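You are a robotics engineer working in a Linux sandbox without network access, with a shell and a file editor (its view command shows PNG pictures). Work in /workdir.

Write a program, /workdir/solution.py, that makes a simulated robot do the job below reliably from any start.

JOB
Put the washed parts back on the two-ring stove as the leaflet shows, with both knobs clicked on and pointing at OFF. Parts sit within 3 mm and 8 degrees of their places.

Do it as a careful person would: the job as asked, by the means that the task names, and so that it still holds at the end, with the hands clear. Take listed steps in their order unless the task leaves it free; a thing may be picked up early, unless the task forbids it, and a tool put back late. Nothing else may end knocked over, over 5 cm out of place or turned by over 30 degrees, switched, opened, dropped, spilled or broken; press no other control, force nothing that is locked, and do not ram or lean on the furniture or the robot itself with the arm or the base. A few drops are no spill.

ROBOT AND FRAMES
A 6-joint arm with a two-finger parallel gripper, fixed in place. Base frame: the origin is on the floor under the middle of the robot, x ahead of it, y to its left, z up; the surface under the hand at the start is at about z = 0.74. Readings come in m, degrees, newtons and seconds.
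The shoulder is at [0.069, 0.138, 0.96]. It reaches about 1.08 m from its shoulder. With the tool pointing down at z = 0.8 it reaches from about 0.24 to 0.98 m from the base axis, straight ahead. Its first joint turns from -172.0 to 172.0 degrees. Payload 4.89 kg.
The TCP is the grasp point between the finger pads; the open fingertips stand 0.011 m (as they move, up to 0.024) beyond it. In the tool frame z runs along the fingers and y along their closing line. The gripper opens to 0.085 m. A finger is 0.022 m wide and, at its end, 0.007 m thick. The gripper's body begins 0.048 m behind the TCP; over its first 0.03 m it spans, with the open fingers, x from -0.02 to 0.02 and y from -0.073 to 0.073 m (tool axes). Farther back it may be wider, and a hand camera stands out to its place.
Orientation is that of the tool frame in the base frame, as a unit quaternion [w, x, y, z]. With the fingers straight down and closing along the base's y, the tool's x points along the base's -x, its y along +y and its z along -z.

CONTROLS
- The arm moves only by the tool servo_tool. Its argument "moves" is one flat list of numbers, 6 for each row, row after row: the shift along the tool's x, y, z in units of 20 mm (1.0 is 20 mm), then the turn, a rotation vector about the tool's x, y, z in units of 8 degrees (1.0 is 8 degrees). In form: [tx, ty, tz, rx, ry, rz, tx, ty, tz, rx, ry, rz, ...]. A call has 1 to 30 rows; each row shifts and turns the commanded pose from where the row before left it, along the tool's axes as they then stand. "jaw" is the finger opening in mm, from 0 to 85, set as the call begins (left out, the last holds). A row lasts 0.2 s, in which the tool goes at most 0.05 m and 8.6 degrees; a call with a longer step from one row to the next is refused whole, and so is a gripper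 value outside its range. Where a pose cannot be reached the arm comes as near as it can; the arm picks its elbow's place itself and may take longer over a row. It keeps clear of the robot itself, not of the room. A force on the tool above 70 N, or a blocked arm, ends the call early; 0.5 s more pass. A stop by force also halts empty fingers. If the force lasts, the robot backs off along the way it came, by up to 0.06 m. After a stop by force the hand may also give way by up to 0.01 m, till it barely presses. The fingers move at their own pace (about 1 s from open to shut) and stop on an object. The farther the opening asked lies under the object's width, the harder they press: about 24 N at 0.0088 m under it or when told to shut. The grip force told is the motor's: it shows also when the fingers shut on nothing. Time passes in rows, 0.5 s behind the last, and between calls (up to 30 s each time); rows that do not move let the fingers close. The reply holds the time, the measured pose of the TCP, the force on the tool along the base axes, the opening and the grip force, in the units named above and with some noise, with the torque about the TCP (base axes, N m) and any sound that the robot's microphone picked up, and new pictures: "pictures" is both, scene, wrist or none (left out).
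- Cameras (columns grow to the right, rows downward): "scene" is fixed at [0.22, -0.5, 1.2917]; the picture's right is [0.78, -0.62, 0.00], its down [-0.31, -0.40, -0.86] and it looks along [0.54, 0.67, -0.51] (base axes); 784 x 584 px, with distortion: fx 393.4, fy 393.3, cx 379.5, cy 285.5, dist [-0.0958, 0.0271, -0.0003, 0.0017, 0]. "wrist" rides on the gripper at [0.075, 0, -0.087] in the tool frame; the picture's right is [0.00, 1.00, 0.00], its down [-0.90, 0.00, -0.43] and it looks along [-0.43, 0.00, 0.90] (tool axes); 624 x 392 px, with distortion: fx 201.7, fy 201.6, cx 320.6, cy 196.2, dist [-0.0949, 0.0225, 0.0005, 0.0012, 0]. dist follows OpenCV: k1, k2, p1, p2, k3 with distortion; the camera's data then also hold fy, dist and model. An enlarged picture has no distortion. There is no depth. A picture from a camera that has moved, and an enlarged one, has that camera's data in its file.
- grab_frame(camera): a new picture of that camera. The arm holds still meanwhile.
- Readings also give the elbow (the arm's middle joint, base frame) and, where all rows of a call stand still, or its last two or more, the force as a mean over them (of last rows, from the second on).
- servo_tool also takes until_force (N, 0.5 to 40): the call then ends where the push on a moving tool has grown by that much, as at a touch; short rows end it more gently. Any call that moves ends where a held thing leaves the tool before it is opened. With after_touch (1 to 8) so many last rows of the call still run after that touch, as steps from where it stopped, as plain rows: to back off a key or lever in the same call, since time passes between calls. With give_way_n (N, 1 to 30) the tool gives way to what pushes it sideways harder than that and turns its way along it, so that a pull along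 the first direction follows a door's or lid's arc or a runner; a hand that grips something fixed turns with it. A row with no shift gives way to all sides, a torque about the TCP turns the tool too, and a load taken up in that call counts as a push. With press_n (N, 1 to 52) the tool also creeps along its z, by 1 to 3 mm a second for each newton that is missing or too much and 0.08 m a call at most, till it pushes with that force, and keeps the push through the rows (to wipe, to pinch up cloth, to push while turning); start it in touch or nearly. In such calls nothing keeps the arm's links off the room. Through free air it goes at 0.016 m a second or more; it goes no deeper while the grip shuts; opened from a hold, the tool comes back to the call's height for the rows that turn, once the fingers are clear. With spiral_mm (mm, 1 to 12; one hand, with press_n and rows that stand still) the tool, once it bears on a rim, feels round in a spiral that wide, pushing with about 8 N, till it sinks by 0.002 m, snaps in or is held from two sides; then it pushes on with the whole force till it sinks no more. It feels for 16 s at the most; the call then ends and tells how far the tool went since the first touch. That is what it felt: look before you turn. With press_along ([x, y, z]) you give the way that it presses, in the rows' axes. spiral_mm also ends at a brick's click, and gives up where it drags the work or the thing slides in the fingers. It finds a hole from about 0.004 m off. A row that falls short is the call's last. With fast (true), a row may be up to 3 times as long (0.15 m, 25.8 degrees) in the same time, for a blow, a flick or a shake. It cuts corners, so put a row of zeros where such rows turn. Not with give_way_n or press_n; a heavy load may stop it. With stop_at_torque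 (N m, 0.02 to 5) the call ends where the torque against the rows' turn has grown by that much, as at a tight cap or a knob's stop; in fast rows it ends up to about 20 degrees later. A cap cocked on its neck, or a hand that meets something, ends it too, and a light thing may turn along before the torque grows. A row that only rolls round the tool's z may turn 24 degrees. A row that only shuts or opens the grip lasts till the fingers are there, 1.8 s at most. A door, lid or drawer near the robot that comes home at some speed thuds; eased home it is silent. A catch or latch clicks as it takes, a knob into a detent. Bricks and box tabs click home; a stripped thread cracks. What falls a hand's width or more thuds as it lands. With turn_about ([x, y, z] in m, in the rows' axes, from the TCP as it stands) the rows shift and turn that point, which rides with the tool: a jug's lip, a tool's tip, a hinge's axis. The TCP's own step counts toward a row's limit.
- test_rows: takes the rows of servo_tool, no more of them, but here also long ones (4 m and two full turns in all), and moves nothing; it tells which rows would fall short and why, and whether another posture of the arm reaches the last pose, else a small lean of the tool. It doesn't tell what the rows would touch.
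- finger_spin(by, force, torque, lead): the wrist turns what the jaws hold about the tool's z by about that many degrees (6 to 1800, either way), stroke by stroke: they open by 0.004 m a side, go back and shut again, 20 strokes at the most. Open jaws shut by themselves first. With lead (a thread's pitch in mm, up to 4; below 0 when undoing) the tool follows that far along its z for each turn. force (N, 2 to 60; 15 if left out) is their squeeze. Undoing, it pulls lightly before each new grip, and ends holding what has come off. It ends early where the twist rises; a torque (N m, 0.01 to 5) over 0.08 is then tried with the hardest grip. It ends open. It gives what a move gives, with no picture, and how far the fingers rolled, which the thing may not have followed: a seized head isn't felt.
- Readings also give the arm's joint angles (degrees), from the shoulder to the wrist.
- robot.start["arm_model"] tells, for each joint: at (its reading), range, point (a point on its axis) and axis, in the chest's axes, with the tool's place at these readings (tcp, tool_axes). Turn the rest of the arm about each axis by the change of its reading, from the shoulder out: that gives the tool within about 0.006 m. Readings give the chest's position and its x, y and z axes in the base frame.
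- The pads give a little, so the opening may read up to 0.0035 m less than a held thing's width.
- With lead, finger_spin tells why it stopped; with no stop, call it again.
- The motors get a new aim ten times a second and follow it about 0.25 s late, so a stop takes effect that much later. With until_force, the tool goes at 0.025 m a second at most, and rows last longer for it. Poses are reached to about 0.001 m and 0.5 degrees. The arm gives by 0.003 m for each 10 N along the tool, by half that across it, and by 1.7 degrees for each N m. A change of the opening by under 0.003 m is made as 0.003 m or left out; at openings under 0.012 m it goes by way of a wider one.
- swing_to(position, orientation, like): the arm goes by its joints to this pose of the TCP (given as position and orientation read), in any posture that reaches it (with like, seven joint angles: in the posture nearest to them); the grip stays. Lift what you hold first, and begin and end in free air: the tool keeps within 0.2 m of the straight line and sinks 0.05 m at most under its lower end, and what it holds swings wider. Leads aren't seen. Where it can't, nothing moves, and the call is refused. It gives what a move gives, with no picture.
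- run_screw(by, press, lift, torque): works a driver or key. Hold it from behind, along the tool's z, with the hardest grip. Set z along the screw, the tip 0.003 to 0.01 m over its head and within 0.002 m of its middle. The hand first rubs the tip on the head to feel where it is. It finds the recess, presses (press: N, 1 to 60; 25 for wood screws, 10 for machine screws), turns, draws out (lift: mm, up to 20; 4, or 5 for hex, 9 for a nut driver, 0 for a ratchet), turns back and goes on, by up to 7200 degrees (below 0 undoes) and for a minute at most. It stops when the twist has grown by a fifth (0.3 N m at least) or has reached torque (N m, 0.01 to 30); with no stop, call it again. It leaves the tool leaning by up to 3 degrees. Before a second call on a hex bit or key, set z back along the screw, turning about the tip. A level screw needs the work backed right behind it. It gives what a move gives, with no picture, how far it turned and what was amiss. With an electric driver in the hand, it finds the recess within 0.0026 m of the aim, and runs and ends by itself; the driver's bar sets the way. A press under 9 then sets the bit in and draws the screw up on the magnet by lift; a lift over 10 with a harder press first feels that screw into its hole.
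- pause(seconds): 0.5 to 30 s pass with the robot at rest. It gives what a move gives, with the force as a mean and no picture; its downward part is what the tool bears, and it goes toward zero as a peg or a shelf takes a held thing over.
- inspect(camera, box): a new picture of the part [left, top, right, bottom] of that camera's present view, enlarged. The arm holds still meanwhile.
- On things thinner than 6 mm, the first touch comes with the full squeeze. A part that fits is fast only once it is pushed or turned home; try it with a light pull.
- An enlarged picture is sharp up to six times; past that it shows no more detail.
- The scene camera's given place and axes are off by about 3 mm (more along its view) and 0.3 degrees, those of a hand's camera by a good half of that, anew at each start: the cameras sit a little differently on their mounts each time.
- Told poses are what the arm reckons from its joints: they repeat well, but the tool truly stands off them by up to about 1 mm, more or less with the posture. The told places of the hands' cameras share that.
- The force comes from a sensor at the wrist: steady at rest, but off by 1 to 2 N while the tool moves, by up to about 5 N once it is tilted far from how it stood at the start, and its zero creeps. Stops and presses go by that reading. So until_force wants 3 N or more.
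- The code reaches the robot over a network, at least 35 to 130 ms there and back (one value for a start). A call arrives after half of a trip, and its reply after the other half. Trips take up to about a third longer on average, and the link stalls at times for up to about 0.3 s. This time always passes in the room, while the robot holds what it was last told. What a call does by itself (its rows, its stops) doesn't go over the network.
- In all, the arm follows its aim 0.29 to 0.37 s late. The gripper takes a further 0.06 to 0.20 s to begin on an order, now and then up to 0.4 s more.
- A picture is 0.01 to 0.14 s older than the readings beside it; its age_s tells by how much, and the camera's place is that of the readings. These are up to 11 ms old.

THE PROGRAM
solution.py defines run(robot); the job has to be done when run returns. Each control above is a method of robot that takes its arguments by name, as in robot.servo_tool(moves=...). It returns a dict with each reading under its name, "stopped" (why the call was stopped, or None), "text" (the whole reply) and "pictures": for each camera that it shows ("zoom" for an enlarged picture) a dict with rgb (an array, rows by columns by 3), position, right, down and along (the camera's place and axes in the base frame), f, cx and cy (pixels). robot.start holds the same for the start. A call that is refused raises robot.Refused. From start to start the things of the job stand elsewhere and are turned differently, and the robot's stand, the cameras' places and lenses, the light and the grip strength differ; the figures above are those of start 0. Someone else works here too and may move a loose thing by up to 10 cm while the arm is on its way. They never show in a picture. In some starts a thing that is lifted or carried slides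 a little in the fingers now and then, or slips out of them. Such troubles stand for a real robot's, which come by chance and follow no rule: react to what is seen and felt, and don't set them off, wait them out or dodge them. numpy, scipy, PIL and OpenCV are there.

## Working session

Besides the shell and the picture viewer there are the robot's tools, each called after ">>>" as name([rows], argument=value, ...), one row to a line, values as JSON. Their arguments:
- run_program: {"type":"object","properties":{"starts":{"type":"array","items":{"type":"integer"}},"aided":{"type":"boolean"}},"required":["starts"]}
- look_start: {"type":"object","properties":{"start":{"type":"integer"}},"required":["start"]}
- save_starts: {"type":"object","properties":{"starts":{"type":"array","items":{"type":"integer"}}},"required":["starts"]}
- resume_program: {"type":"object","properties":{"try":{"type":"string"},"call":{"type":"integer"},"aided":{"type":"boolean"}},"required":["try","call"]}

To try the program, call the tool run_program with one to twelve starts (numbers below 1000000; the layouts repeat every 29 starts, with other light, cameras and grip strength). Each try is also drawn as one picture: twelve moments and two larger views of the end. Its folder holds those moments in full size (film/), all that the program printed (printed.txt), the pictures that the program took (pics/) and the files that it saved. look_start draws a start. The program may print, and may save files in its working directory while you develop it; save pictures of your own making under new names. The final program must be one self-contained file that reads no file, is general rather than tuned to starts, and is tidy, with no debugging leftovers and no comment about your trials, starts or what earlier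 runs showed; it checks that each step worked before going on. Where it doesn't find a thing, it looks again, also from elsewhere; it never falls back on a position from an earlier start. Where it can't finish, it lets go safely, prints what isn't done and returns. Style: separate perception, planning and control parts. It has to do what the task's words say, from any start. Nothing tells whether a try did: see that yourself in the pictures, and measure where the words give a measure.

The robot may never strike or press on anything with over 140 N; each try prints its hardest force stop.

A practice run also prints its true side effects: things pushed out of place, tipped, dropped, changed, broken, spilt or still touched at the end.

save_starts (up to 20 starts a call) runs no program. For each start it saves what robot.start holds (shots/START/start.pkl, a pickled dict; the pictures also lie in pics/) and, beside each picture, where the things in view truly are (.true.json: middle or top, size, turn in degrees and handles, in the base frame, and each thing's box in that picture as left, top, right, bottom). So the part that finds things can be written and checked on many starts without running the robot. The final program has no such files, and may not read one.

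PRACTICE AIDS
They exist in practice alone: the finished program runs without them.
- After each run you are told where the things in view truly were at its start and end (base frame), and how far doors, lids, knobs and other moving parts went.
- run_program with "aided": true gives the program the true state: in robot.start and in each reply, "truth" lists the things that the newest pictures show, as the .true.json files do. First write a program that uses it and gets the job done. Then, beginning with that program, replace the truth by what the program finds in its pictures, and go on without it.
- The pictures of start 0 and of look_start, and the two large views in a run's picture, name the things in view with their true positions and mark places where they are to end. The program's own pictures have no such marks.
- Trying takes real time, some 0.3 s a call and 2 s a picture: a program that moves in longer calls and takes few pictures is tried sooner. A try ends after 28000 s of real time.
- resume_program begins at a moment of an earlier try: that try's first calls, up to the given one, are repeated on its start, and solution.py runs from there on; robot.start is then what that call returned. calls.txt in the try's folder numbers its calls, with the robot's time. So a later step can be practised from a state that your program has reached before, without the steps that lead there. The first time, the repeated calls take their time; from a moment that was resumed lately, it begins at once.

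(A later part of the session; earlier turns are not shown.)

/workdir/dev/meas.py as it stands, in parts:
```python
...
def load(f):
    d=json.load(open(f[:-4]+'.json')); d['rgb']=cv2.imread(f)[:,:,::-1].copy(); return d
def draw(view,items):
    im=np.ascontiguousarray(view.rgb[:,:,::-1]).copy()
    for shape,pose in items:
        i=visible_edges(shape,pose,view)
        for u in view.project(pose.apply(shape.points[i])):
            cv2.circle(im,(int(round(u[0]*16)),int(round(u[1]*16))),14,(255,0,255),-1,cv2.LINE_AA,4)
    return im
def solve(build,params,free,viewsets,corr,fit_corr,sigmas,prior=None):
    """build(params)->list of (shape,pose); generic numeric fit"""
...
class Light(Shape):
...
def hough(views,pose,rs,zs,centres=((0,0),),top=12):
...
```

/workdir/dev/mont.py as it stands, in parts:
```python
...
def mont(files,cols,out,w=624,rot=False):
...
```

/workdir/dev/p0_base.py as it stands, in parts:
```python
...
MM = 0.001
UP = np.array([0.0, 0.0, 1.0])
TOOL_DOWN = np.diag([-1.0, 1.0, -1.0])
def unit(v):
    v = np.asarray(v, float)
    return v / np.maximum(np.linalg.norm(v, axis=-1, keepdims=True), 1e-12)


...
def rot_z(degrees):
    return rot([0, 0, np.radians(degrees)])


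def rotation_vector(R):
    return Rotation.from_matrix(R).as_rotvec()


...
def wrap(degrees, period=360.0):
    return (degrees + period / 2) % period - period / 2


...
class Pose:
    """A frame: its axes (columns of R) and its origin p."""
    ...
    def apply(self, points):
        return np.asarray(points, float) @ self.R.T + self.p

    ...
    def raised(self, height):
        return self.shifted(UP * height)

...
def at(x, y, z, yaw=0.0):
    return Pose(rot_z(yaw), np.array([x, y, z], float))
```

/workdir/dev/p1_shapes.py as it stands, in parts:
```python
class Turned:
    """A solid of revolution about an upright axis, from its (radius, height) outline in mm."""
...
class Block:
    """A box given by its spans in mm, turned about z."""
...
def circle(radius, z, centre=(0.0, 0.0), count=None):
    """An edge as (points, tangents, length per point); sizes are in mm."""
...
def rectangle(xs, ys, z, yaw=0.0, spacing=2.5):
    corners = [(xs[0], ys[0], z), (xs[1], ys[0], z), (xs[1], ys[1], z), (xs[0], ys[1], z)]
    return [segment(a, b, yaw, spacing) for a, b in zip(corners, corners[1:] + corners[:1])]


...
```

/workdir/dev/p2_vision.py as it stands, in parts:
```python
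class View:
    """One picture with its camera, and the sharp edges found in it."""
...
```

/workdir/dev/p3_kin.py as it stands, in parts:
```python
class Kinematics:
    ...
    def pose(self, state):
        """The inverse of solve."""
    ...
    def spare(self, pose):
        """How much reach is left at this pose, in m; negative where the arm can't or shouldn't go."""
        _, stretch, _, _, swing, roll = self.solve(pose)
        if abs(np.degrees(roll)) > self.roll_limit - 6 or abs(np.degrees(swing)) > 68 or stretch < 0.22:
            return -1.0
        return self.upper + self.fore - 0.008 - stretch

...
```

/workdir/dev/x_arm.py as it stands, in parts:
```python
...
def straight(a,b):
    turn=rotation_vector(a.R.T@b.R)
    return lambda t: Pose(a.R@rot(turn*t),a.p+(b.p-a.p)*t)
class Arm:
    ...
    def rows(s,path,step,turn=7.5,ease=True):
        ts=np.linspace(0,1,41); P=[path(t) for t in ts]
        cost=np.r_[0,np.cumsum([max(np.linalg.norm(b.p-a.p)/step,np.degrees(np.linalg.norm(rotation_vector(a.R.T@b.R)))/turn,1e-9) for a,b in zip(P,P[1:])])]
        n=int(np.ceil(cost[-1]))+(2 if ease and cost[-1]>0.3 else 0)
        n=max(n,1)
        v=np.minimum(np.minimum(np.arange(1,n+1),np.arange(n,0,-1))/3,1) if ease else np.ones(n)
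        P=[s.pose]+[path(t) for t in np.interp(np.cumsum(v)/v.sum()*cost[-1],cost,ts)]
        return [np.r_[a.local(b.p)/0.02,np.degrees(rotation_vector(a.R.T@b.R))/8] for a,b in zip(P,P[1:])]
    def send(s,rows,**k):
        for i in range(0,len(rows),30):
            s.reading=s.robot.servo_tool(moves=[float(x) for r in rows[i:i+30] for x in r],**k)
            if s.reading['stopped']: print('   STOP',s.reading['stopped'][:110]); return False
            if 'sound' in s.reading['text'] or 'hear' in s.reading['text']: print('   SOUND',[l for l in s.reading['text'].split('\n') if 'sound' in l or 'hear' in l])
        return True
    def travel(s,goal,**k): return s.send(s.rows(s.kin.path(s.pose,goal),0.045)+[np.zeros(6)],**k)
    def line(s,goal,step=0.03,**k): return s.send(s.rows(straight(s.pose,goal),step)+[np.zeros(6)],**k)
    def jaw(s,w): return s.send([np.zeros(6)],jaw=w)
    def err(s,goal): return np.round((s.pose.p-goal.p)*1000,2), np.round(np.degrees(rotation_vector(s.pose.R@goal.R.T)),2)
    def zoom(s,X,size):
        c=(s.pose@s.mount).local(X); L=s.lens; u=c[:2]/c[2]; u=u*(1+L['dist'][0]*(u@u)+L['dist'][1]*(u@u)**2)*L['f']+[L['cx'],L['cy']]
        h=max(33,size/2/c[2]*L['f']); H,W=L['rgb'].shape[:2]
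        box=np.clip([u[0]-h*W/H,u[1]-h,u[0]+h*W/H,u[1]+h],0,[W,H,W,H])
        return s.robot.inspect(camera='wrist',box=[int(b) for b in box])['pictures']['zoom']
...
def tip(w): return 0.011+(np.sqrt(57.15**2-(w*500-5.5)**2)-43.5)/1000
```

View /workdir/pics/m.png

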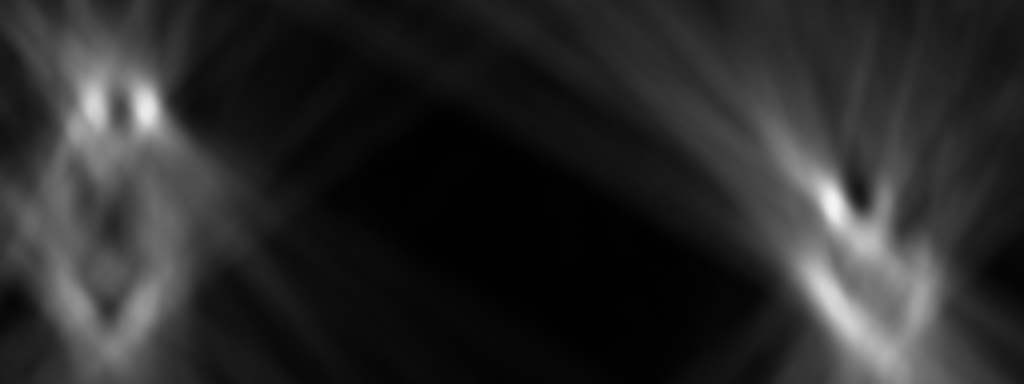

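```bash
cd /workdir; cat > dev/m1.py <<'E'
exec(open('dev/meas.py').read())
import pickle
F=sorted(glob.glob('runs/009_start16/pics/*_zoom.png'))
V=[View(load(f)) for f in F[:12]]
def build(p):
    solids=[Block((-110,110),(-180,180),(-50,0))]; edges=[]
    for s in (1,-1):
        c=(p['wx'],s*p['wy'])
        solids+=[Turned([(p['ri'],0),(p['ri'],p['rz']),(p['rt'],p['rz']),(p['ro'],p['rm']),(p['ro'],0)],c),Turned([(p['sb'],0),(p['sb'],p['sz']-1),(p['si'],p['sz']),(p['so'],p['sz']),(p['so'],0)],c)]
        edges+=[circle(r,z,c,60) for r,z in ((p['ri'],p['rz']),(p['rt'],p['rz']),(p['ri'],0),(p['ro'],0),(p['si'],p['sz']),(p['so'],p['sz']),(p['so'],0),(p['sb'],0))]
        c=(p['kx'],s*p['ky'])
        solids+=[Turned([(0,0),(0,p['pz']),(2,p['pz']),(3,p['pz']-1),(3,p['bz']),(p['br'],p['bz']),(p['br'],0)],c)]
        edges+=[circle(p['br'],p['bz'],c,20),circle(p['br'],0,c,20),circle(p['pr'],p['pz'],c,20),circle(p['pr2'],p['pz2'],c,20)]
    e=rectangle((-108,108),(-178,178),-1,spacing=8)
    for k,(P,T,L) in enumerate(e):
        P[:,0]*=p['hx']/108; P[:,1]*=p['hy']/178; P[:,2]=p['hz']*MM
    solids[0]=Block((-107,107),(-177,177),(-50,0))
    return [(Light(solids,edges+e),at(p['x']*MM,p['y']*MM,p['z']*MM,p['yaw']))]
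p=dict(x=774.6,y=79.6,z=807,yaw=-0.17,wx=28,wy=88,ri=60,rt=63,ro=65.2,rz=6,rm=3,sb=12.7,si=13.8,so=17,sz=12,kx=-80,ky=88,pz=14.3,pr=2,pr2=3,pz2=13.2,br=9,bz=2.3,hx=109,hy=179,hz=-2)
corr=Pose(*pickle.load(open('dev/corr16.pkl','rb')))
p,corr,res=solve(build,p,['x','y','z','yaw','wx','wy','kx'],[V],corr,1,[0.8]*5)
p,corr,res=solve(build,p,list(p),[V],corr,1,[0.6]*12+[0.35]*14)
print({k:round(float(v),2) for k,v in p.items()},corr.p*1000,np.degrees(rotation_vector(corr.R)),res)
pickle.dump((corr.R,corr.p),open('dev/corr16.pkl','wb'))
P=build(p)[0][1]
S=hough(V[6:9],P,np.arange(56,70,0.15),np.arange(-3,10,0.15),[(p['wx'],p['wy'])])
mont([draw(V[i],build(p)) for i in (6,7,10)],3,'pics/m.png',624)
# parts
names=['support','pan','lb','sb','lr','sr','lc','sc','tr']
C=[(.805,-.215,.752),(.63,.36,.752),(.729,.54,.74),(.737,-.355,.752),(.619,.476,.752),(.616,-.402,.74),(.582,.246,.752),(.605,-.085,.752),(.605,.08,.752)]
G=[[(74,5),(66,5)],[(58,12),(21,11)],[(28,26),(20.3,32)],[(22,26),(14.3,32)],[(28,13),(22,13)],[(22,13),(16,13)],[(29,11.5),(27.5,13)],[(23,11.5),(21.5,13)],[(30,14),(14,14)]]
for k,(n,c,g) in enumerate(zip(names,C,G)):
    W=[View(load(f),corr) for f in F[12+3*k:15+3*k]]
    b=lambda p:[(Light([Block((0,1),(0,1),(-9,-8))],[circle(r,z) for r,z in g]),at(p['x']*MM,p['y']*MM,p['z']*MM))]
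    q,_,res=solve(b,dict(x=c[0]*1000,y=c[1]*1000,z=c[2]*1000),['x','y'],[W],corr,0,[1.5]*6+[0.8]*6+[0.4]*8)
    print(n,np.round(list(q.values()),1),res)
    hough(W,b(q)[0][1],np.arange(5 if k else 55,g[0][0]+3,0.2),np.arange(-2,36 if k in(2,3) else 17,0.2))
E
time python3 dev/m1.py
```

```text
{'x': 774.95, 'y': 79.63, 'z': 806.41, 'yaw': -0.2, 'wx': 27.85, 'wy': 88.15, 'ri': 60.69, 'rt': 61.65, 'ro': 65.01, 'rz': 4.72, 'rm': 3.0, 'sb': 12.74, 'si': 13.87, 'so': 16.9, 'sz': 12.64, 'kx': -80.21, 'ky': 88.1, 'pz': 14.81, 'pr': 2.08, 'pr2': 2.08, 'pz2': 14.81, 'br': 9.11, 'bz': 1.7, 'hx': 109.92, 'hy': 180.16, 'hz': -3.57} [-2.87936549  1.42486098 -1.93173046] [-0.05659108 -0.00220956 -0.0130338 ] [0.33 0.32 0.33 0.41 0.38 0.4  0.27 0.26 0.3  0.35 0.3  0.21]
   [(59.7, 6.6, 0.7), (59.6, 1.0, 0.52), (61.1, -0.8, 0.46), (62.1, 4.3, 0.4), (65.1, 0.4, 0.4), (63.2, -3.0, 0.33), (63.0, 7.0, 0.31), (64.2, 1.5, 0.29), (64.4, -3.0, 0.28), (61.7, 1.8, 0.28), (63.3, -0.0, 0.25), (56.7, 5.2, 0.24)]
support [ 804.9 -215.4  752. ] [0.32 0.26 0.37]
   [(66.0, 6.0, 0.56), (74.4, 5.2, 0.56), (65.6, 1.8, 0.52), (74.4, 1.0, 0.32), (74.2, -0.2, 0.31), (74.0, -1.2, 0.31), (67.6, 14.2, 0.21), (71.0, -1.2, 0.19), (71.8, -2.0, 0.18), (69.2, 12.0, 0.17), (66.0, 16.2, 0.17), (59.6, 14.6, 0.16)]
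pan [630.  359.8 752. ] [0.23 0.2  0.25]
   [(17.6, 11.0, 0.72), (58.0, 12.0, 0.68), (43.0, 3.0, 0.68), (21.0, 11.0, 0.55), (19.6, 8.4, 0.46), (18.8, -0.6, 0.39), (21.6, 5.4, 0.33), (20.8, 2.6, 0.33), (17.0, 2.4, 0.31), (15.0, 6.4, 0.29), (17.8, 0.8, 0.29), (22.8, 8.6, 0.29)]
lb [729.4 539.9 740. ] [0.22 0.18 0.24]
   [(9.0, 26.4, 0.6), (28.0, 26.2, 0.57), (16.0, 32.0, 0.43), (16.4, 25.4, 0.33), (20.0, 32.4, 0.32), (20.0, 26.6, 0.32), (28.0, 15.8, 0.31), (18.4, 29.0, 0.22), (18.4, 23.0, 0.2), (30.4, 23.0, 0.19), (21.2, 35.2, 0.18), (13.8, 35.6, 0.17)]
sb [ 736.7 -355.2  752. ] [0.24 0.14 0.32]
   [(22.0, 26.2, 0.45), (10.0, 32.2, 0.43), (9.0, 26.8, 0.33), (14.0, 26.4, 0.28), (14.2, 32.2, 0.27), (8.2, 29.4, 0.26), (21.6, 15.4, 0.25), (12.2, 23.2, 0.23), (22.2, 17.0, 0.2), (12.2, 29.0, 0.17), (24.6, 22.8, 0.17), (20.6, 23.4, 0.15)]
lr [619.4 476.1 752. ] [0.25 0.2  0.29]
   [(21.8, 13.4, 0.55), (20.8, 11.6, 0.55), (28.0, 13.4, 0.52), (20.8, 1.0, 0.29), (21.8, -0.4, 0.29), (28.2, 1.4, 0.26), (18.2, 5.8, 0.24), (27.4, -1.2, 0.23), (19.2, 4.0, 0.21), (25.6, 8.0, 0.17), (16.4, 2.2, 0.17), (17.2, 3.8, 0.16)]
sr [ 615.2 -402.4  740. ] [0.29 0.13 0.35]
   [(14.8, 11.8, 0.53), (22.0, 13.2, 0.49), (15.8, 13.2, 0.46), (15.6, -0.0, 0.28), (21.4, -0.8, 0.24), (22.2, 1.2, 0.22), (12.0, 6.0, 0.19), (13.6, 3.6, 0.18), (22.8, 2.8, 0.18), (11.2, 4.4, 0.17), (19.4, 8.0, 0.16), (18.6, 6.4, 0.15)]
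lc [582.2 246.  752. ] [0.19 0.12 0.16]
   [(29.0, 11.6, 0.7), (27.6, 13.2, 0.62), (29.0, 6.0, 0.32), (30.8, 16.8, 0.11), (27.6, -1.2, 0.11), (24.2, 5.4, 0.1)]
sc [604.8 -85.1 752. ] [0.21 0.11 0.2 ]
   [(23.0, 11.6, 0.64), (21.6, 13.2, 0.5), (24.2, 9.6, 0.28), (22.8, 5.6, 0.22), (23.2, -2.0, 0.11), (17.6, 5.0, 0.1)]
tr [605.  80. 752.] [0.16 0.08 0.15]
   [(14.0, 14.2, 0.78), (30.0, 14.2, 0.74), (30.0, 6.0, 0.33), (14.0, -0.0, 0.27), (32.0, 11.4, 0.25), (11.8, 9.8, 0.23), (13.8, 6.4, 0.22), (10.0, 6.4, 0.18), (32.8, 10.4, 0.17), (31.2, 9.8, 0.17), (9.2, 4.8, 0.16), (28.2, 1.6, 0.13)]
real	0m21.245s
user	0m23.400s
sys	0m0.114s
```

View /workdir/pics/m.png

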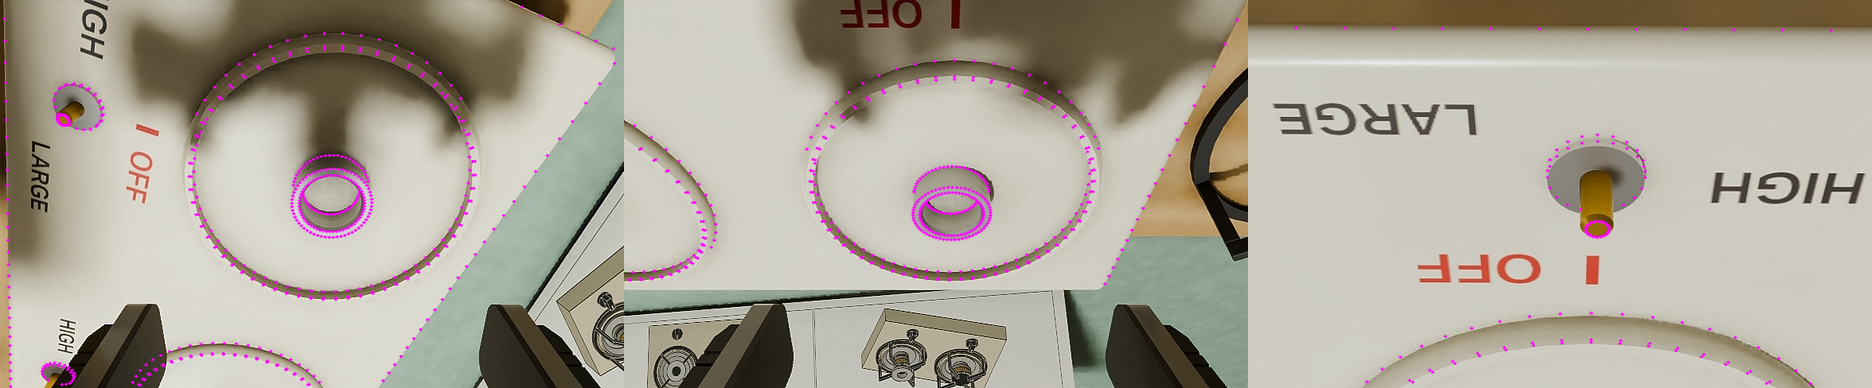

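```bash
cd /workdir; cat > dev/m3.py <<'E'
exec(open('dev/meas.py').read())
import pickle
F=sorted(glob.glob('runs/009_start16/pics/*_zoom.png'))
corr=Pose(*pickle.load(open('dev/corr16.pkl','rb')))
def seg(a,b,yaw,n=10):
    a,b=np.array(a,float)@rot_z(yaw).T,np.array(b,float)@rot_z(yaw).T
    return (a+np.outer((np.arange(n)+.5)/n,b-a))*MM,np.tile(unit(b-a),(n,1)),np.ones(n)
def build(p):
    so=[Turned([(p['ri'],0),(p['ri'],p['rz']),(p['ro'],p['rz']),(p['ro'],0)])]
    e=[circle(r,z,count=80) for r,z in ((p['ri'],p['rz']),(p['ro'],p['rz']),(p['ri'],0),(p['ro'],0))]
    for yaw in (45,135,225,315):
        h=p['h']; so+=[Block((p['a0'],p['a1']),(-h,h),(p['z0'],p['z1']),yaw),Block((p['p0'],p['a1']),(-h,h),(5,p['z1']),yaw)]
        for s in (h,-h):
            e+=[seg((p['a0'],s,p['z1']),(p['a1'],s,p['z1']),yaw),seg((p['a0'],s,p['z0']),(p['p0'],s,p['z0']),yaw),seg((p['p0'],s,6),(p['p0'],s,p['z0']),yaw),seg((p['a1'],s,6),(p['a1'],s,p['z1']),yaw),seg((p['a0'],s,p['z0']),(p['a0'],s,p['z1']),yaw,3)]
        e+=[seg((p['a0'],-h,p['z1']),(p['a0'],h,p['z1']),yaw,3),seg((p['a0'],-h,p['z0']),(p['a0'],h,p['z0']),yaw,3),seg((p['a1'],-h,p['z1']),(p['a1'],h,p['z1']),yaw,3)]
    return [(Light(so,e),at(p['x']*MM,p['y']*MM,p['z']*MM,p['yaw']))]
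W=[View(load(f),corr) for f in F[12:15]]
p=dict(x=804.9,y=-215.4,z=752,yaw=11,ri=65.8,ro=74.2,rz=5.5,h=2.5,a0=20,a1=73,p0=67,z0=51,z1=59)
p,_,res=solve(build,p,['x','y','yaw'],[W],corr,0,[1.5]*5+[1]*5)
p,_,res=solve(build,p,[k for k in p if k!='z'],[W],corr,0,[1.0]*8+[0.6]*8+[0.35]*8)
print({k:round(float(v),2) for k,v in p.items()},res)
ims=[draw(v,build(p)) for v in W]
def kb(p):
    so=[Turned([(0,0),(0,p['dz']),(p['r'],p['dz']),(p['r'],0)]),Block((-p['L'],p['L']),(-p['h'],p['h']),(7,p['tz']))]
    e=[circle(p['r'],p['dz'],count=50),circle(p['r'],0,count=50)]
    for s in (1,-1):
        e+=[seg((-14,s*p['h'],p['tz']),(14,s*p['h'],p['tz']),0),seg((s*p['L'],-4,p['tz']),(s*p['L'],4,p['tz']),0,5),seg((-15,s*6,7),(15,s*6,7),0)]
        e+=[seg((p['m0'],s*p['mh'],23),(p['m1'],s*p['mh'],23),0)]
    e+=[seg((p[k],-1,23),(p[k],1,23),0,3) for k in ('m0','m1')]
    return [(Light(so,e),at(p['x']*MM,p['y']*MM,p['z']*MM,p['yaw']))]
K=[View(load(F[39]),corr)]
q=dict(x=569,y=171,z=752,yaw=168+90,r=17,dz=7,L=15.5,h=5.6,tz=22.4,m0=3,m1=15,mh=1.75)
q,_,res=solve(kb,q,['x','y','yaw'],[K],corr,0,[1.0]*5+[.5]*5)
q,_,res=solve(kb,q,['x','y','yaw','m0','m1','mh','L','h','r','dz'],[K],corr,0,[.6]*8+[.3]*8)
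print({k:round(float(v),2) for k,v in q.items()},res)
ims+=[draw(K[0],kb(q))]
mont(ims,2,'pics/m.png',700)
E
python3 dev/m3.py
```

```text
{'x': 804.64, 'y': -215.32, 'z': 752.0, 'yaw': 10.76, 'ri': 66.15, 'ro': 74.08, 'rz': 5.82, 'h': 2.8, 'a0': 20.32, 'a1': 73.47, 'p0': 66.83, 'z0': 50.62, 'z1': 58.7} [0.19 0.2  0.26]
{'x': 569.53, 'y': 170.74, 'z': 752.0, 'yaw': 258.6, 'r': 17.13, 'dz': 6.82, 'L': 15.93, 'h': 4.4, 'tz': 22.4, 'm0': 3.22, 'm1': 15.19, 'mh': 1.61} [0.11]
```

View /workdir/pics/m.png

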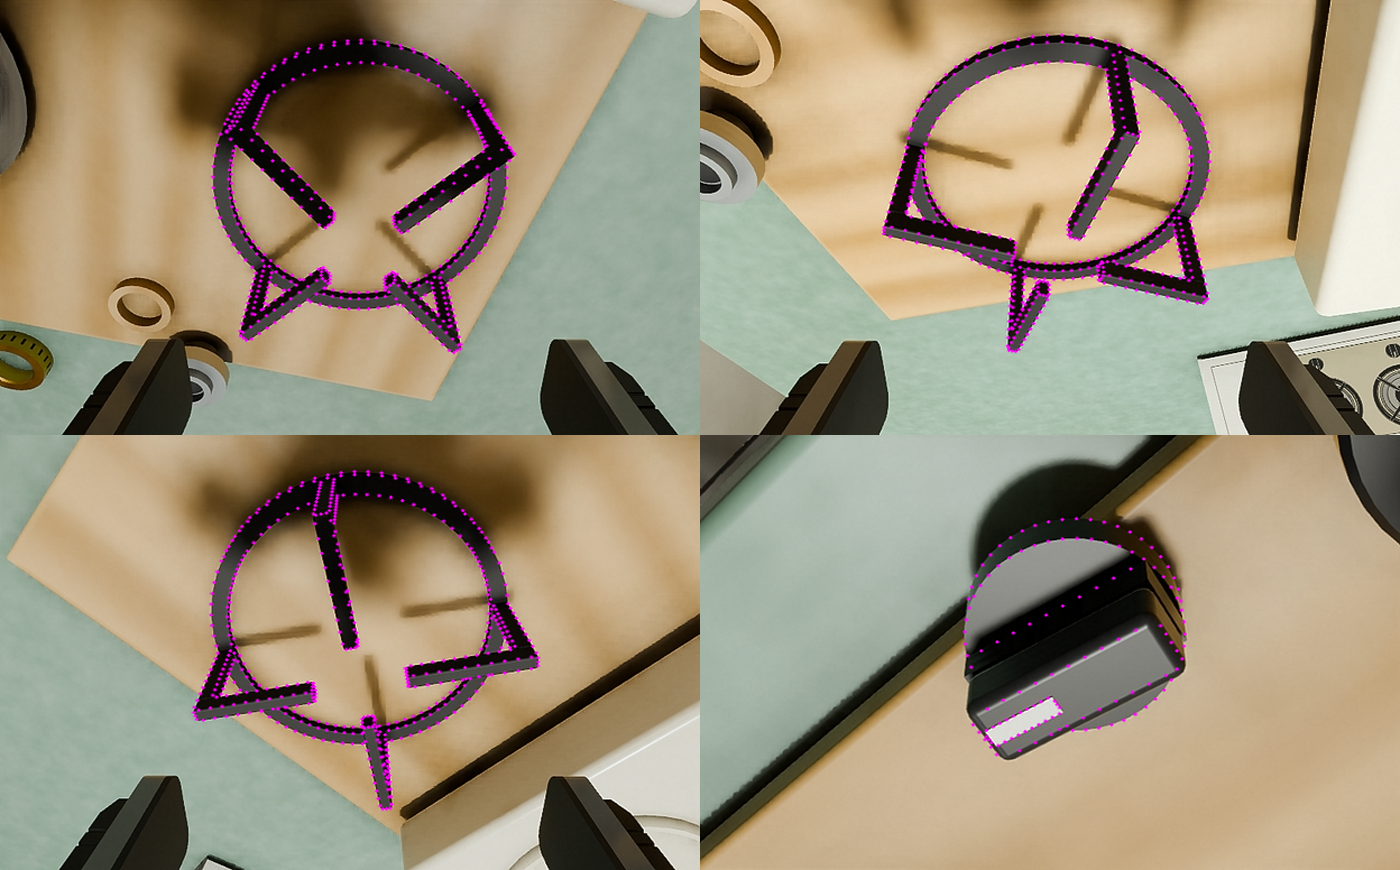

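```bash
cd /workdir; cat dev/p0_base.py dev/p3_kin.py dev/x_arm.py > solution.py; cat >> solution.py <<'E'
def extra(r):
    return [l for l in r['text'].split('\n') if l.split(':')[0] not in ('time','position','orientation','force','moment','width','grip_force','joint angles','elbow','chest position','chest axes') and not l.startswith('joints allow')]
def run(robot):
    a=Arm(robot)
    T={}
    for t in robot.start['truth']: T.setdefault(t['name'],[]).append(t)
    st=T['two-ring stove'][0]; S=at(*st['centre'][:2],0.807,st['yaw']+90)
    jobs=[('gas knob',0,(-80,88,2),12,11),('gas knob',1,(-80,-88,2),12,11),('drip pan',0,(28,88,0),42,4),('drip pan',1,(28,-88,0),42,4),
      ('large burner',0,(28,88,1),56,14),('small burner',0,(28,-88,1),44,14),('large flame ring',0,(28,88,27),56,2),('small flame ring',0,(28,-88,27),44,2),
      ('large burner cover',0,(28,88,34),58,3),('small burner cover',0,(28,-88,34),46,3),('pan support',0,(28,88,0),6,50),('pan support',1,(28,-88,0),6,50),('coffee pot trivet',0,(28,-88,53),60,7)]
    for n,i,goal,w,zt in jobs:
        t=T[n][i]; P=at(*t['centre'][:2],t['foot_top_z'][0],0); G=S@at(*np.array(goal)*MM)
        g=Pose(TOOL_DOWN,UP*(zt*MM+tip(w*MM)))
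        if n=='gas knob':
            P.R=rot_z(t['yaw']+90)
        if n=='pan support':
            P.R=rot_z(wrap(t['yaw']+45,90)); G.R=G.R@rot_z(45); g.p[0]=-0.034
        pick=P@g; place=G@g
        if a.kin.spare(pick)<0:
            print('limit'); g.R=rot_z(180)@g.R; pick=P@g; place=G@g
        a.travel(pick.raised(0.12),jaw=min(85,w+18)); a.line(pick.raised(0.02)); a.line(pick)
        a.jaw(0); print(n,a.reading['width'],a.reading['force'],extra(a.reading))
        a.line(pick.raised(0.13)); print('  lifted',a.reading['width'],a.reading['force'],a.reading['moment'])
        a.travel(place.raised(0.08)); a.line(place.raised(0.022)); a.line(place.raised(0.02)); print('  ',a.err(place))
        a.zoom(G.p+UP*0.03,0.14)
        a.send(a.rows(straight(a.pose,a.pose.raised(-0.024)),0.002,ease=False),until_force=5)
        print('  touch',a.err(place),a.reading['force'],a.reading['moment'],extra(a.reading)[1:])
        if n=='gas knob':
            for f in (8,14,22,30):
                a.send([np.zeros(6)]*6,press_n=f); print('  press',f,a.err(place),a.reading['force'],extra(a.reading))
            a.send(a.rows(straight(a.pose,a.pose.raised(0.012)),0.002,ease=False)[:5])
            print('  back',a.err(place),a.reading['force'],extra(a.reading))
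        a.jaw(min(85,w+14)); print('  open',extra(a.reading))
        a.line(place.raised(0.1))
    a.travel(Pose(TOOL_DOWN,S.apply([-0.1,0,0.25]))); a.zoom(S.p,0.3)
E
```

```text
(no output)
```

>>> run_program(starts=[3], aided=true)

```text
start 3: the program ran to its end; ended at 326 s after 168 calls; force stops 0; side effects: none; picture: runs/010_start3/film.png
truly, at the start (base frame, m): two-ring stove middle [0.775, 0.13, 0.786], turned -90.0 degrees; drip pan middle [0.63, 0.41, 0.758], turned -90.0 degrees; large burner middle [0.7, 0.53, 0.768], turned -90.0 degrees; large flame ring middle [0.581, 0.538, 0.758], turned 100.0 degrees; large burner cover middle [0.605, 0.295, 0.758], turned -90.0 degrees; pan support middle [0.835, 0.458, 0.781], turned 7.0 degrees; drip pan middle [0.63, -0.15, 0.758], turned -90.0 degrees; small burner middle [0.601, -0.292, 0.768], turned -137.0 degrees; small flame ring middle [0.827, -0.349, 0.746], turned 70.0 degrees; small burner cover middle [0.574, -0.043, 0.758], turned -63.0 degrees; pan support middle [0.856, -0.194, 0.781], turned -103.0 degrees; coffee pot trivet middle [0.605, 0.13, 0.759], turned -90.0 degrees; gas knob middle [0.574, 0.209, 0.763], turned -67.0 degrees; gas knob middle [0.572, 0.056, 0.763], turned 172.0 degrees
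truly, at the end (base frame, m): two-ring stove middle [0.775, 0.13, 0.786], turned -90.0 degrees; drip pan middle [0.804, 0.218, 0.813], turned -90.0 degrees; large burner middle [0.803, 0.217, 0.824], turned -90.0 degrees; large flame ring middle [0.803, 0.217, 0.84], turned 101.0 degrees; large burner cover middle [0.803, 0.218, 0.847], turned -90.0 degrees; pan support middle [0.804, 0.217, 0.836], turned 90.0 degrees; drip pan middle [0.803, 0.042, 0.813], turned -90.0 degrees; small burner middle [0.803, 0.041, 0.824], turned -137.0 degrees; small flame ring middle [0.803, 0.041, 0.84], turned 70.0 degrees; small burner cover middle [0.803, 0.041, 0.847], turned -64.0 degrees; pan support middle [0.804, 0.042, 0.836], turned -90.0 degrees; coffee pot trivet middle [0.802, 0.041, 0.867], turned -89.0 degrees; gas knob middle [0.695, 0.218, 0.821], turned -90.0 degrees; gas knob middle [0.695, 0.042, 0.821], turned -90.0 degrees; stove parts board middle [0.73, 0.13, 0.75], turned -90.0 degrees
truly, parts that move: churn crank turns from 0 (shut) to 360 (open) degrees: 0 at the start, 0 to 0 on the way, 0 at the end; churn paddle turns from 0 (shut) to 360 (open) degrees: 0 at the start, 0 to 0 on the way, 0 at the end
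ed; the commanded pose now lies on the r
  touch (array([0.4 , 0.2 , 0.88]), array([ 0.  , -0.11,  0.11])) [0.8, 0.6, -0.1] [-0.09, 0.1, 0.02] []
  open ['mean force: [0.65, 0.49, -0.5]']
large burner cover 0.058 [-0.2, 0.0, 2.6] ['mean force: [-0.07, -0.02, 1.27]']
  lifted 0.058 [1.1, 0.5, -1.0] [-0.04, 0.17, 0.0]
   (array([-0.3 , -0.3 , 20.41]), array([-0.23,  0.23,  0.11]))
   STOP stopped in row 13: the force on the tool changed by as much as was asked; the commanded pose now lies on the r
  touch (array([-0.1 , -0.2 ,  0.41]), array([-0.11,  0.23,  0.  ])) [0.1, 0.9, 0.4] [-0.11, 0.0, 0.03] []
  open ['mean force: [0.36, 0.64, -0.23]']
small burner cover 0.0456 [0.2, 0.1, -0.2] ['mean force: [0.21, 0.16, -0.19]']
  lifted 0.0456 [0.5, 0.3, -1.6] [-0.05, 0.09, -0.01]
   (array([-0.2, -0. , 19.9]), array([ 0.34,  0.  , -0.34]))
   STOP stopped in row 13: the force on the tool changed by as much as was asked; the commanded pose now lies on the r
  touch (array([ 0. , -0. ,  0.3]), array([ 0.34,  0.11, -0.34])) [0.3, 0.1, -0.3] [-0.02, 0.03, 0.01] []
  open ['mean force: [0.42, 0.22, -0.81]']
pan support 0.0059 [0.7, 0.0, -0.1] ['mean force: [0.51, 0.07, -0.16]']
  lifted 0.0059 [0.9, 0.0, -4.0] [0.04, 0.22, 0.0]
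   (array([ 0.14,  0.04, 20.4 ]), array([ 0.26, -0.02,  0.03]))
   STOP stopped in row 13: the force on the tool changed by as much as was asked; the commanded pose now lies on the r
  touch (array([0.54, 0.04, 0.3 ]), array([ 0.26, -0.02,  0.03])) [0.7, -0.6, -2.1] [0.02, 0.18, 0.02] []
  open ['mean force: [0.7, -0.54, -0.34]']
pan support 0.0059 [-0.5, -0.6, -0.2] ['mean force: [-0.14, -0.14, -0.69]']
  lifted 0.0059 [0.5, 0.6, -2.8] [-0.14, 0.15, -0.01]
   (array([-0.06,  0.34, 20.4 ]), array([ 0.04, -0.11,  0.03]))
   STOP stopped in row 13: the force on the tool changed by as much as was asked; the commanded pose now lies on the r
  touch (array([ 0.14,  0.14, -0.1 ]), array([ 0.04, -0.11,  0.03])) [0.8, -0.1, -3.3] [-0.04, 0.17, 0.01] []
  open ['mean force: [0.61, -0.33, -1.42]']
coffee pot trivet 0.0601 [0.6, 0.1, -0.3] ['mean force: [0.66, 0.15, -0.21]']
  lifted 0.0601 [0.2, -0.6, -2.1] [0.07, 0.04, 0.01]
   (array([-1.  , -0.5 , 20.17]), array([-0.46,  0.  ,  0.11]))
   STOP stopped in row 13: the force on the tool changed by as much as was asked; the commanded pose now lies on the r
  touch (array([-0.3 , -0.1 ,  0.27]), array([-0.46,  0.11,  0.11])) [0.8, -0.2, 0.0] [0.01, 0.09, 0.01] []
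  open ['mean force: [0.82, -0.1, -0.27]']
```

```bash
cd /workdir; cut -c1-330 runs/010_start3/printed.txt | grep -v STOP
```

```text
gas knob 0.0121 [0.4, 0.4, -0.4] ['mean force: [0.25, 0.23, -0.33]']
  lifted 0.0121 [0.3, 0.7, -1.9] [-0.11, 0.06, 0.0]
   (array([ 0.5 ,  0.3 , 19.95]), array([ 0.11, -0.23,  0.11]))
  touch (array([0.1 , 0.3 , 1.55]), array([ 0.11, -0.23,  0.11])) [0.8, 0.7, 0.5] [-0.11, 0.12, 0.02] []
  press 8 (array([0.5 , 0.4 , 1.35]), array([ 0.11, -0.23,  0.11])) [0.0, 0.3, 6.6] ['mean force: [-0.33, 0.3, 6.97]']
  press 14 (array([0.5 , 0.3 , 1.25]), array([ 0.  , -0.23,  0.11])) [-2.8, -0.1, 15.5] ['mean force: [-2.21, -0.04, 13.16]']
   SOUND ['heard: snap']
  press 22 (array([0.4 , 0.3 , 0.35]), array([0.  , 0.23, 0.11])) [-3.8, -0.1, 21.8] ['mean force: [-3.92, -0.5, 20.14]', 'heard: snap']
  press 30 (array([0.3 , 0.3 , 0.35]), array([0.  , 0.  , 0.11])) [-6.6, -0.6, 30.1] ['mean force: [-6.13, -0.8, 28.95]']
  back (array([0.4 , 0.3 , 0.35]), array([0.  , 0.11, 0.11])) [-2.5, 0.0, 11.6] []
  open ['mean force: [-0.02, 0.13, 0.58]']
gas knob 0.0121 [-0.1, 0.1, -0.6] ['mean force: [-0.02, 0.23, -0.63]']
  lifted 0.0121 [-0.1, -0.2, -1.0] [0.03, 0.0, 0.0]
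   (array([-0.3 , -0.1 , 19.55]), array([-0.46,  0.23,  0.  ]))
  touch (array([-0.1 ,  0.2 ,  9.45]), array([-0.23,  0.23,  0.  ])) [0.0, 0.2, -1.0] [-0.01, 0.02, 0.01] []
  press 8 (array([-0.1 ,  0.4 ,  0.65]), array([-0.23,  0.23,  0.  ])) [-1.4, 1.0, 9.1] ['mean force: [-0.84, 0.8, 5.04]']
  press 14 (array([-0.  ,  0.4 ,  0.55]), array([-0.23,  0.23,  0.  ])) [-2.7, 1.2, 13.4] ['mean force: [-1.59, 1.92, 12.93]']
   SOUND ['heard: snap']
  press 22 (array([-0.2 ,  0.6 , -0.15]), array([-0.23,  0.34,  0.11])) [-1.7, 3.1, 20.5] ['mean force: [-2.29, 3.23, 20.0]', 'heard: snap']
  press 30 (array([-0.2 ,  0.6 , -0.15]), array([-0.23,  0.34,  0.11])) [-4.4, 3.0, 31.5] ['mean force: [-3.69, 3.08, 28.83]']
  back (array([-0.2 ,  0.6 , -0.15]), array([-0.23,  0.34,  0.  ])) [0.8, 1.9, 11.4] []
  open ['mean force: [0.33, 0.35, 0.42]']
drip pan 0.0418 [0.2, 0.0, 0.4] ['mean force: [0.03, 0.15, 0.27]']
  lifted 0.0418 [-0.5, 1.1, -1.8] [-0.16, -0.05, -0.01]
   (array([-0.1 ,  0.5 , 20.19]), array([-0.11,  0.11,  0.  ]))
  touch (array([ 0.7 ,  0.3 , -0.01]), array([-0.11,  0.11,  0.  ])) [0.6, 1.1, 0.5] [-0.15, 0.08, 0.02] []
  open ['mean force: [0.68, 0.69, 0.56]']
drip pan 0.0418 [0.1, 0.3, 0.0] ['mean force: [0.16, 0.25, 0.28]']
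  lifted 0.0418 [0.6, -0.2, -0.8] [0.04, 0.11, 0.01]
   (array([-0.1 ,  0.3 , 19.69]), array([-0.11,  0.34,  0.  ]))
  touch (array([0.3 , 0.5 , 0.39]), array([-0.11,  0.34,  0.  ])) [0.6, 0.5, 0.4] [-0.14, 0.02, 0.02] []
  open ['mean force: [0.21, 0.62, -0.1]']
large burner 0.0561 [0.0, 0.8, 3.0] ['mean force: [0.16, 0.77, 1.85]']
  lifted 0.0561 [0.7, 0.1, -1.0] [-0.01, 0.12, 0.01]
   (array([-0.1 , -0.2 , 19.67]), array([0.  , 0.11, 0.  ]))
  touch (array([0.2 , 0.3 , 9.27]), array([0.  , 0.23, 0.  ])) [-0.4, 0.3, -1.5] [0.01, 0.02, 0.01] []
  open ['mean force: [-0.17, -0.09, -0.65]']
small burner 0.044 [0.2, 0.0, -0.5] ['mean force: [0.18, -0.07, -0.37]']
  lifted 0.044 [-0.2, 0.2, -1.8] [-0.03, -0.01, 0.01]
   (array([-0.2 , -0.6 , 19.98]), array([0.11, 0.23, 0.  ]))
  touch (array([-0.2 , -0.1 , -0.22]), array([0.11, 0.11, 0.  ])) [1.0, 1.2, 0.3] [-0.15, 0.15, 0.02] []
  open ['mean force: [0.9, 0.94, 0.24]']
large flame ring 0.0549 [0.4, -0.2, -0.3] ['mean force: [0.55, -0.12, -0.36]']
  lifted 0.0549 [0.9, -0.2, -1.3] [0.02, 0.15, 0.02]
   (array([-0.7 , -0.3 , 20.37]), array([-0.23,  0.  ,  0.11]))
  touch (array([-0.1 ,  0.  , -0.03]), array([-0.11,  0.  ,  0.11])) [0.1, -0.1, 0.4] [0.04, 0.02, 0.02] []
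  open ['mean force: [-0.03, -0.09, 0.04]']
small flame ring 0.044 [1.1, 1.0, -0.4] ['mean force: [0.94, 1.05, -0.06]']
  lifted 0.044 [0.9, 0.0, -1.5] [0.0, 0.14, 0.01]
   (array([-0.1 , -0.5 , 20.38]), array([0.  , 0.  , 0.11]))
  touch (array([0.4 , 0.2 , 0.88]), array([ 0.  , -0.11,  0.11])) [0.8, 0.6, -0.1] [-0.09, 0.1, 0.02] []
  open ['mean force: [0.65, 0.49, -0.5]']
large burner cover 0.058 [-0.2, 0.0, 2.6] ['mean force: [-0.07, -0.02, 1.27]']
  lifted 0.058 [1.1, 0.5, -1.0] [-0.04, 0.17, 0.0]
   (array([-0.3 , -0.3 , 20.41]), array([-0.23,  0.23,  0.11]))
  touch (array([-0.1 , -0.2 ,  0.41]), array([-0.11,  0.23,  0.  ])) [0.1, 0.9, 0.4] [-0.11, 0.0, 0.03] []
  open ['mean force: [0.36, 0.64, -0.23]']
small burner cover 0.0456 [0.2, 0.1, -0.2] ['mean force: [0.21, 0.16, -0.19]']
  lifted 0.0456 [0.5, 0.3, -1.6] [-0.05, 0.09, -0.01]
   (array([-0.2, -0. , 19.9]), array([ 0.34,  0.  , -0.34]))
  touch (array([ 0. , -0. ,  0.3]), array([ 0.34,  0.11, -0.34])) [0.3, 0.1, -0.3] [-0.02, 0.03, 0.01] []
  open ['mean force: [0.42, 0.22, -0.81]']
pan support 0.0059 [0.7, 0.0, -0.1] ['mean force: [0.51, 0.07, -0.16]']
  lifted 0.0059 [0.9, 0.0, -4.0] [0.04, 0.22, 0.0]
   (array([ 0.14,  0.04, 20.4 ]), array([ 0.26, -0.02,  0.03]))
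  touch (array([0.54, 0.04, 0.3 ]), array([ 0.26, -0.02,  0.03])) [0.7, -0.6, -2.1] [0.02, 0.18, 0.02] []
  open ['mean force: [0.7, -0.54, -0.34]']
pan support 0.0059 [-0.5, -0.6, -0.2] ['mean force: [-0.14, -0.14, -0.69]']
  lifted 0.0059 [0.5, 0.6, -2.8] [-0.14, 0.15, -0.01]
   (array([-0.06,  0.34, 20.4 ]), array([ 0.04, -0.11,  0.03]))
  touch (array([ 0.14,  0.14, -0.1 ]), array([ 0.04, -0.11,  0.03])) [0.8, -0.1, -3.3] [-0.04, 0.17, 0.01] []
  open ['mean force: [0.61, -0.33, -1.42]']
coffee pot trivet 0.0601 [0.6, 0.1, -0.3] ['mean force: [0.66, 0.15, -0.21]']
  lifted 0.0601 [0.2, -0.6, -2.1] [0.07, 0.04, 0.01]
   (array([-1.  , -0.5 , 20.17]), array([-0.46,  0.  ,  0.11]))
  touch (array([-0.3 , -0.1 ,  0.27]), array([-0.46,  0.11,  0.11])) [0.8, -0.2, 0.0] [0.01, 0.09, 0.01] []
  open ['mean force: [0.82, -0.1, -0.27]']
```

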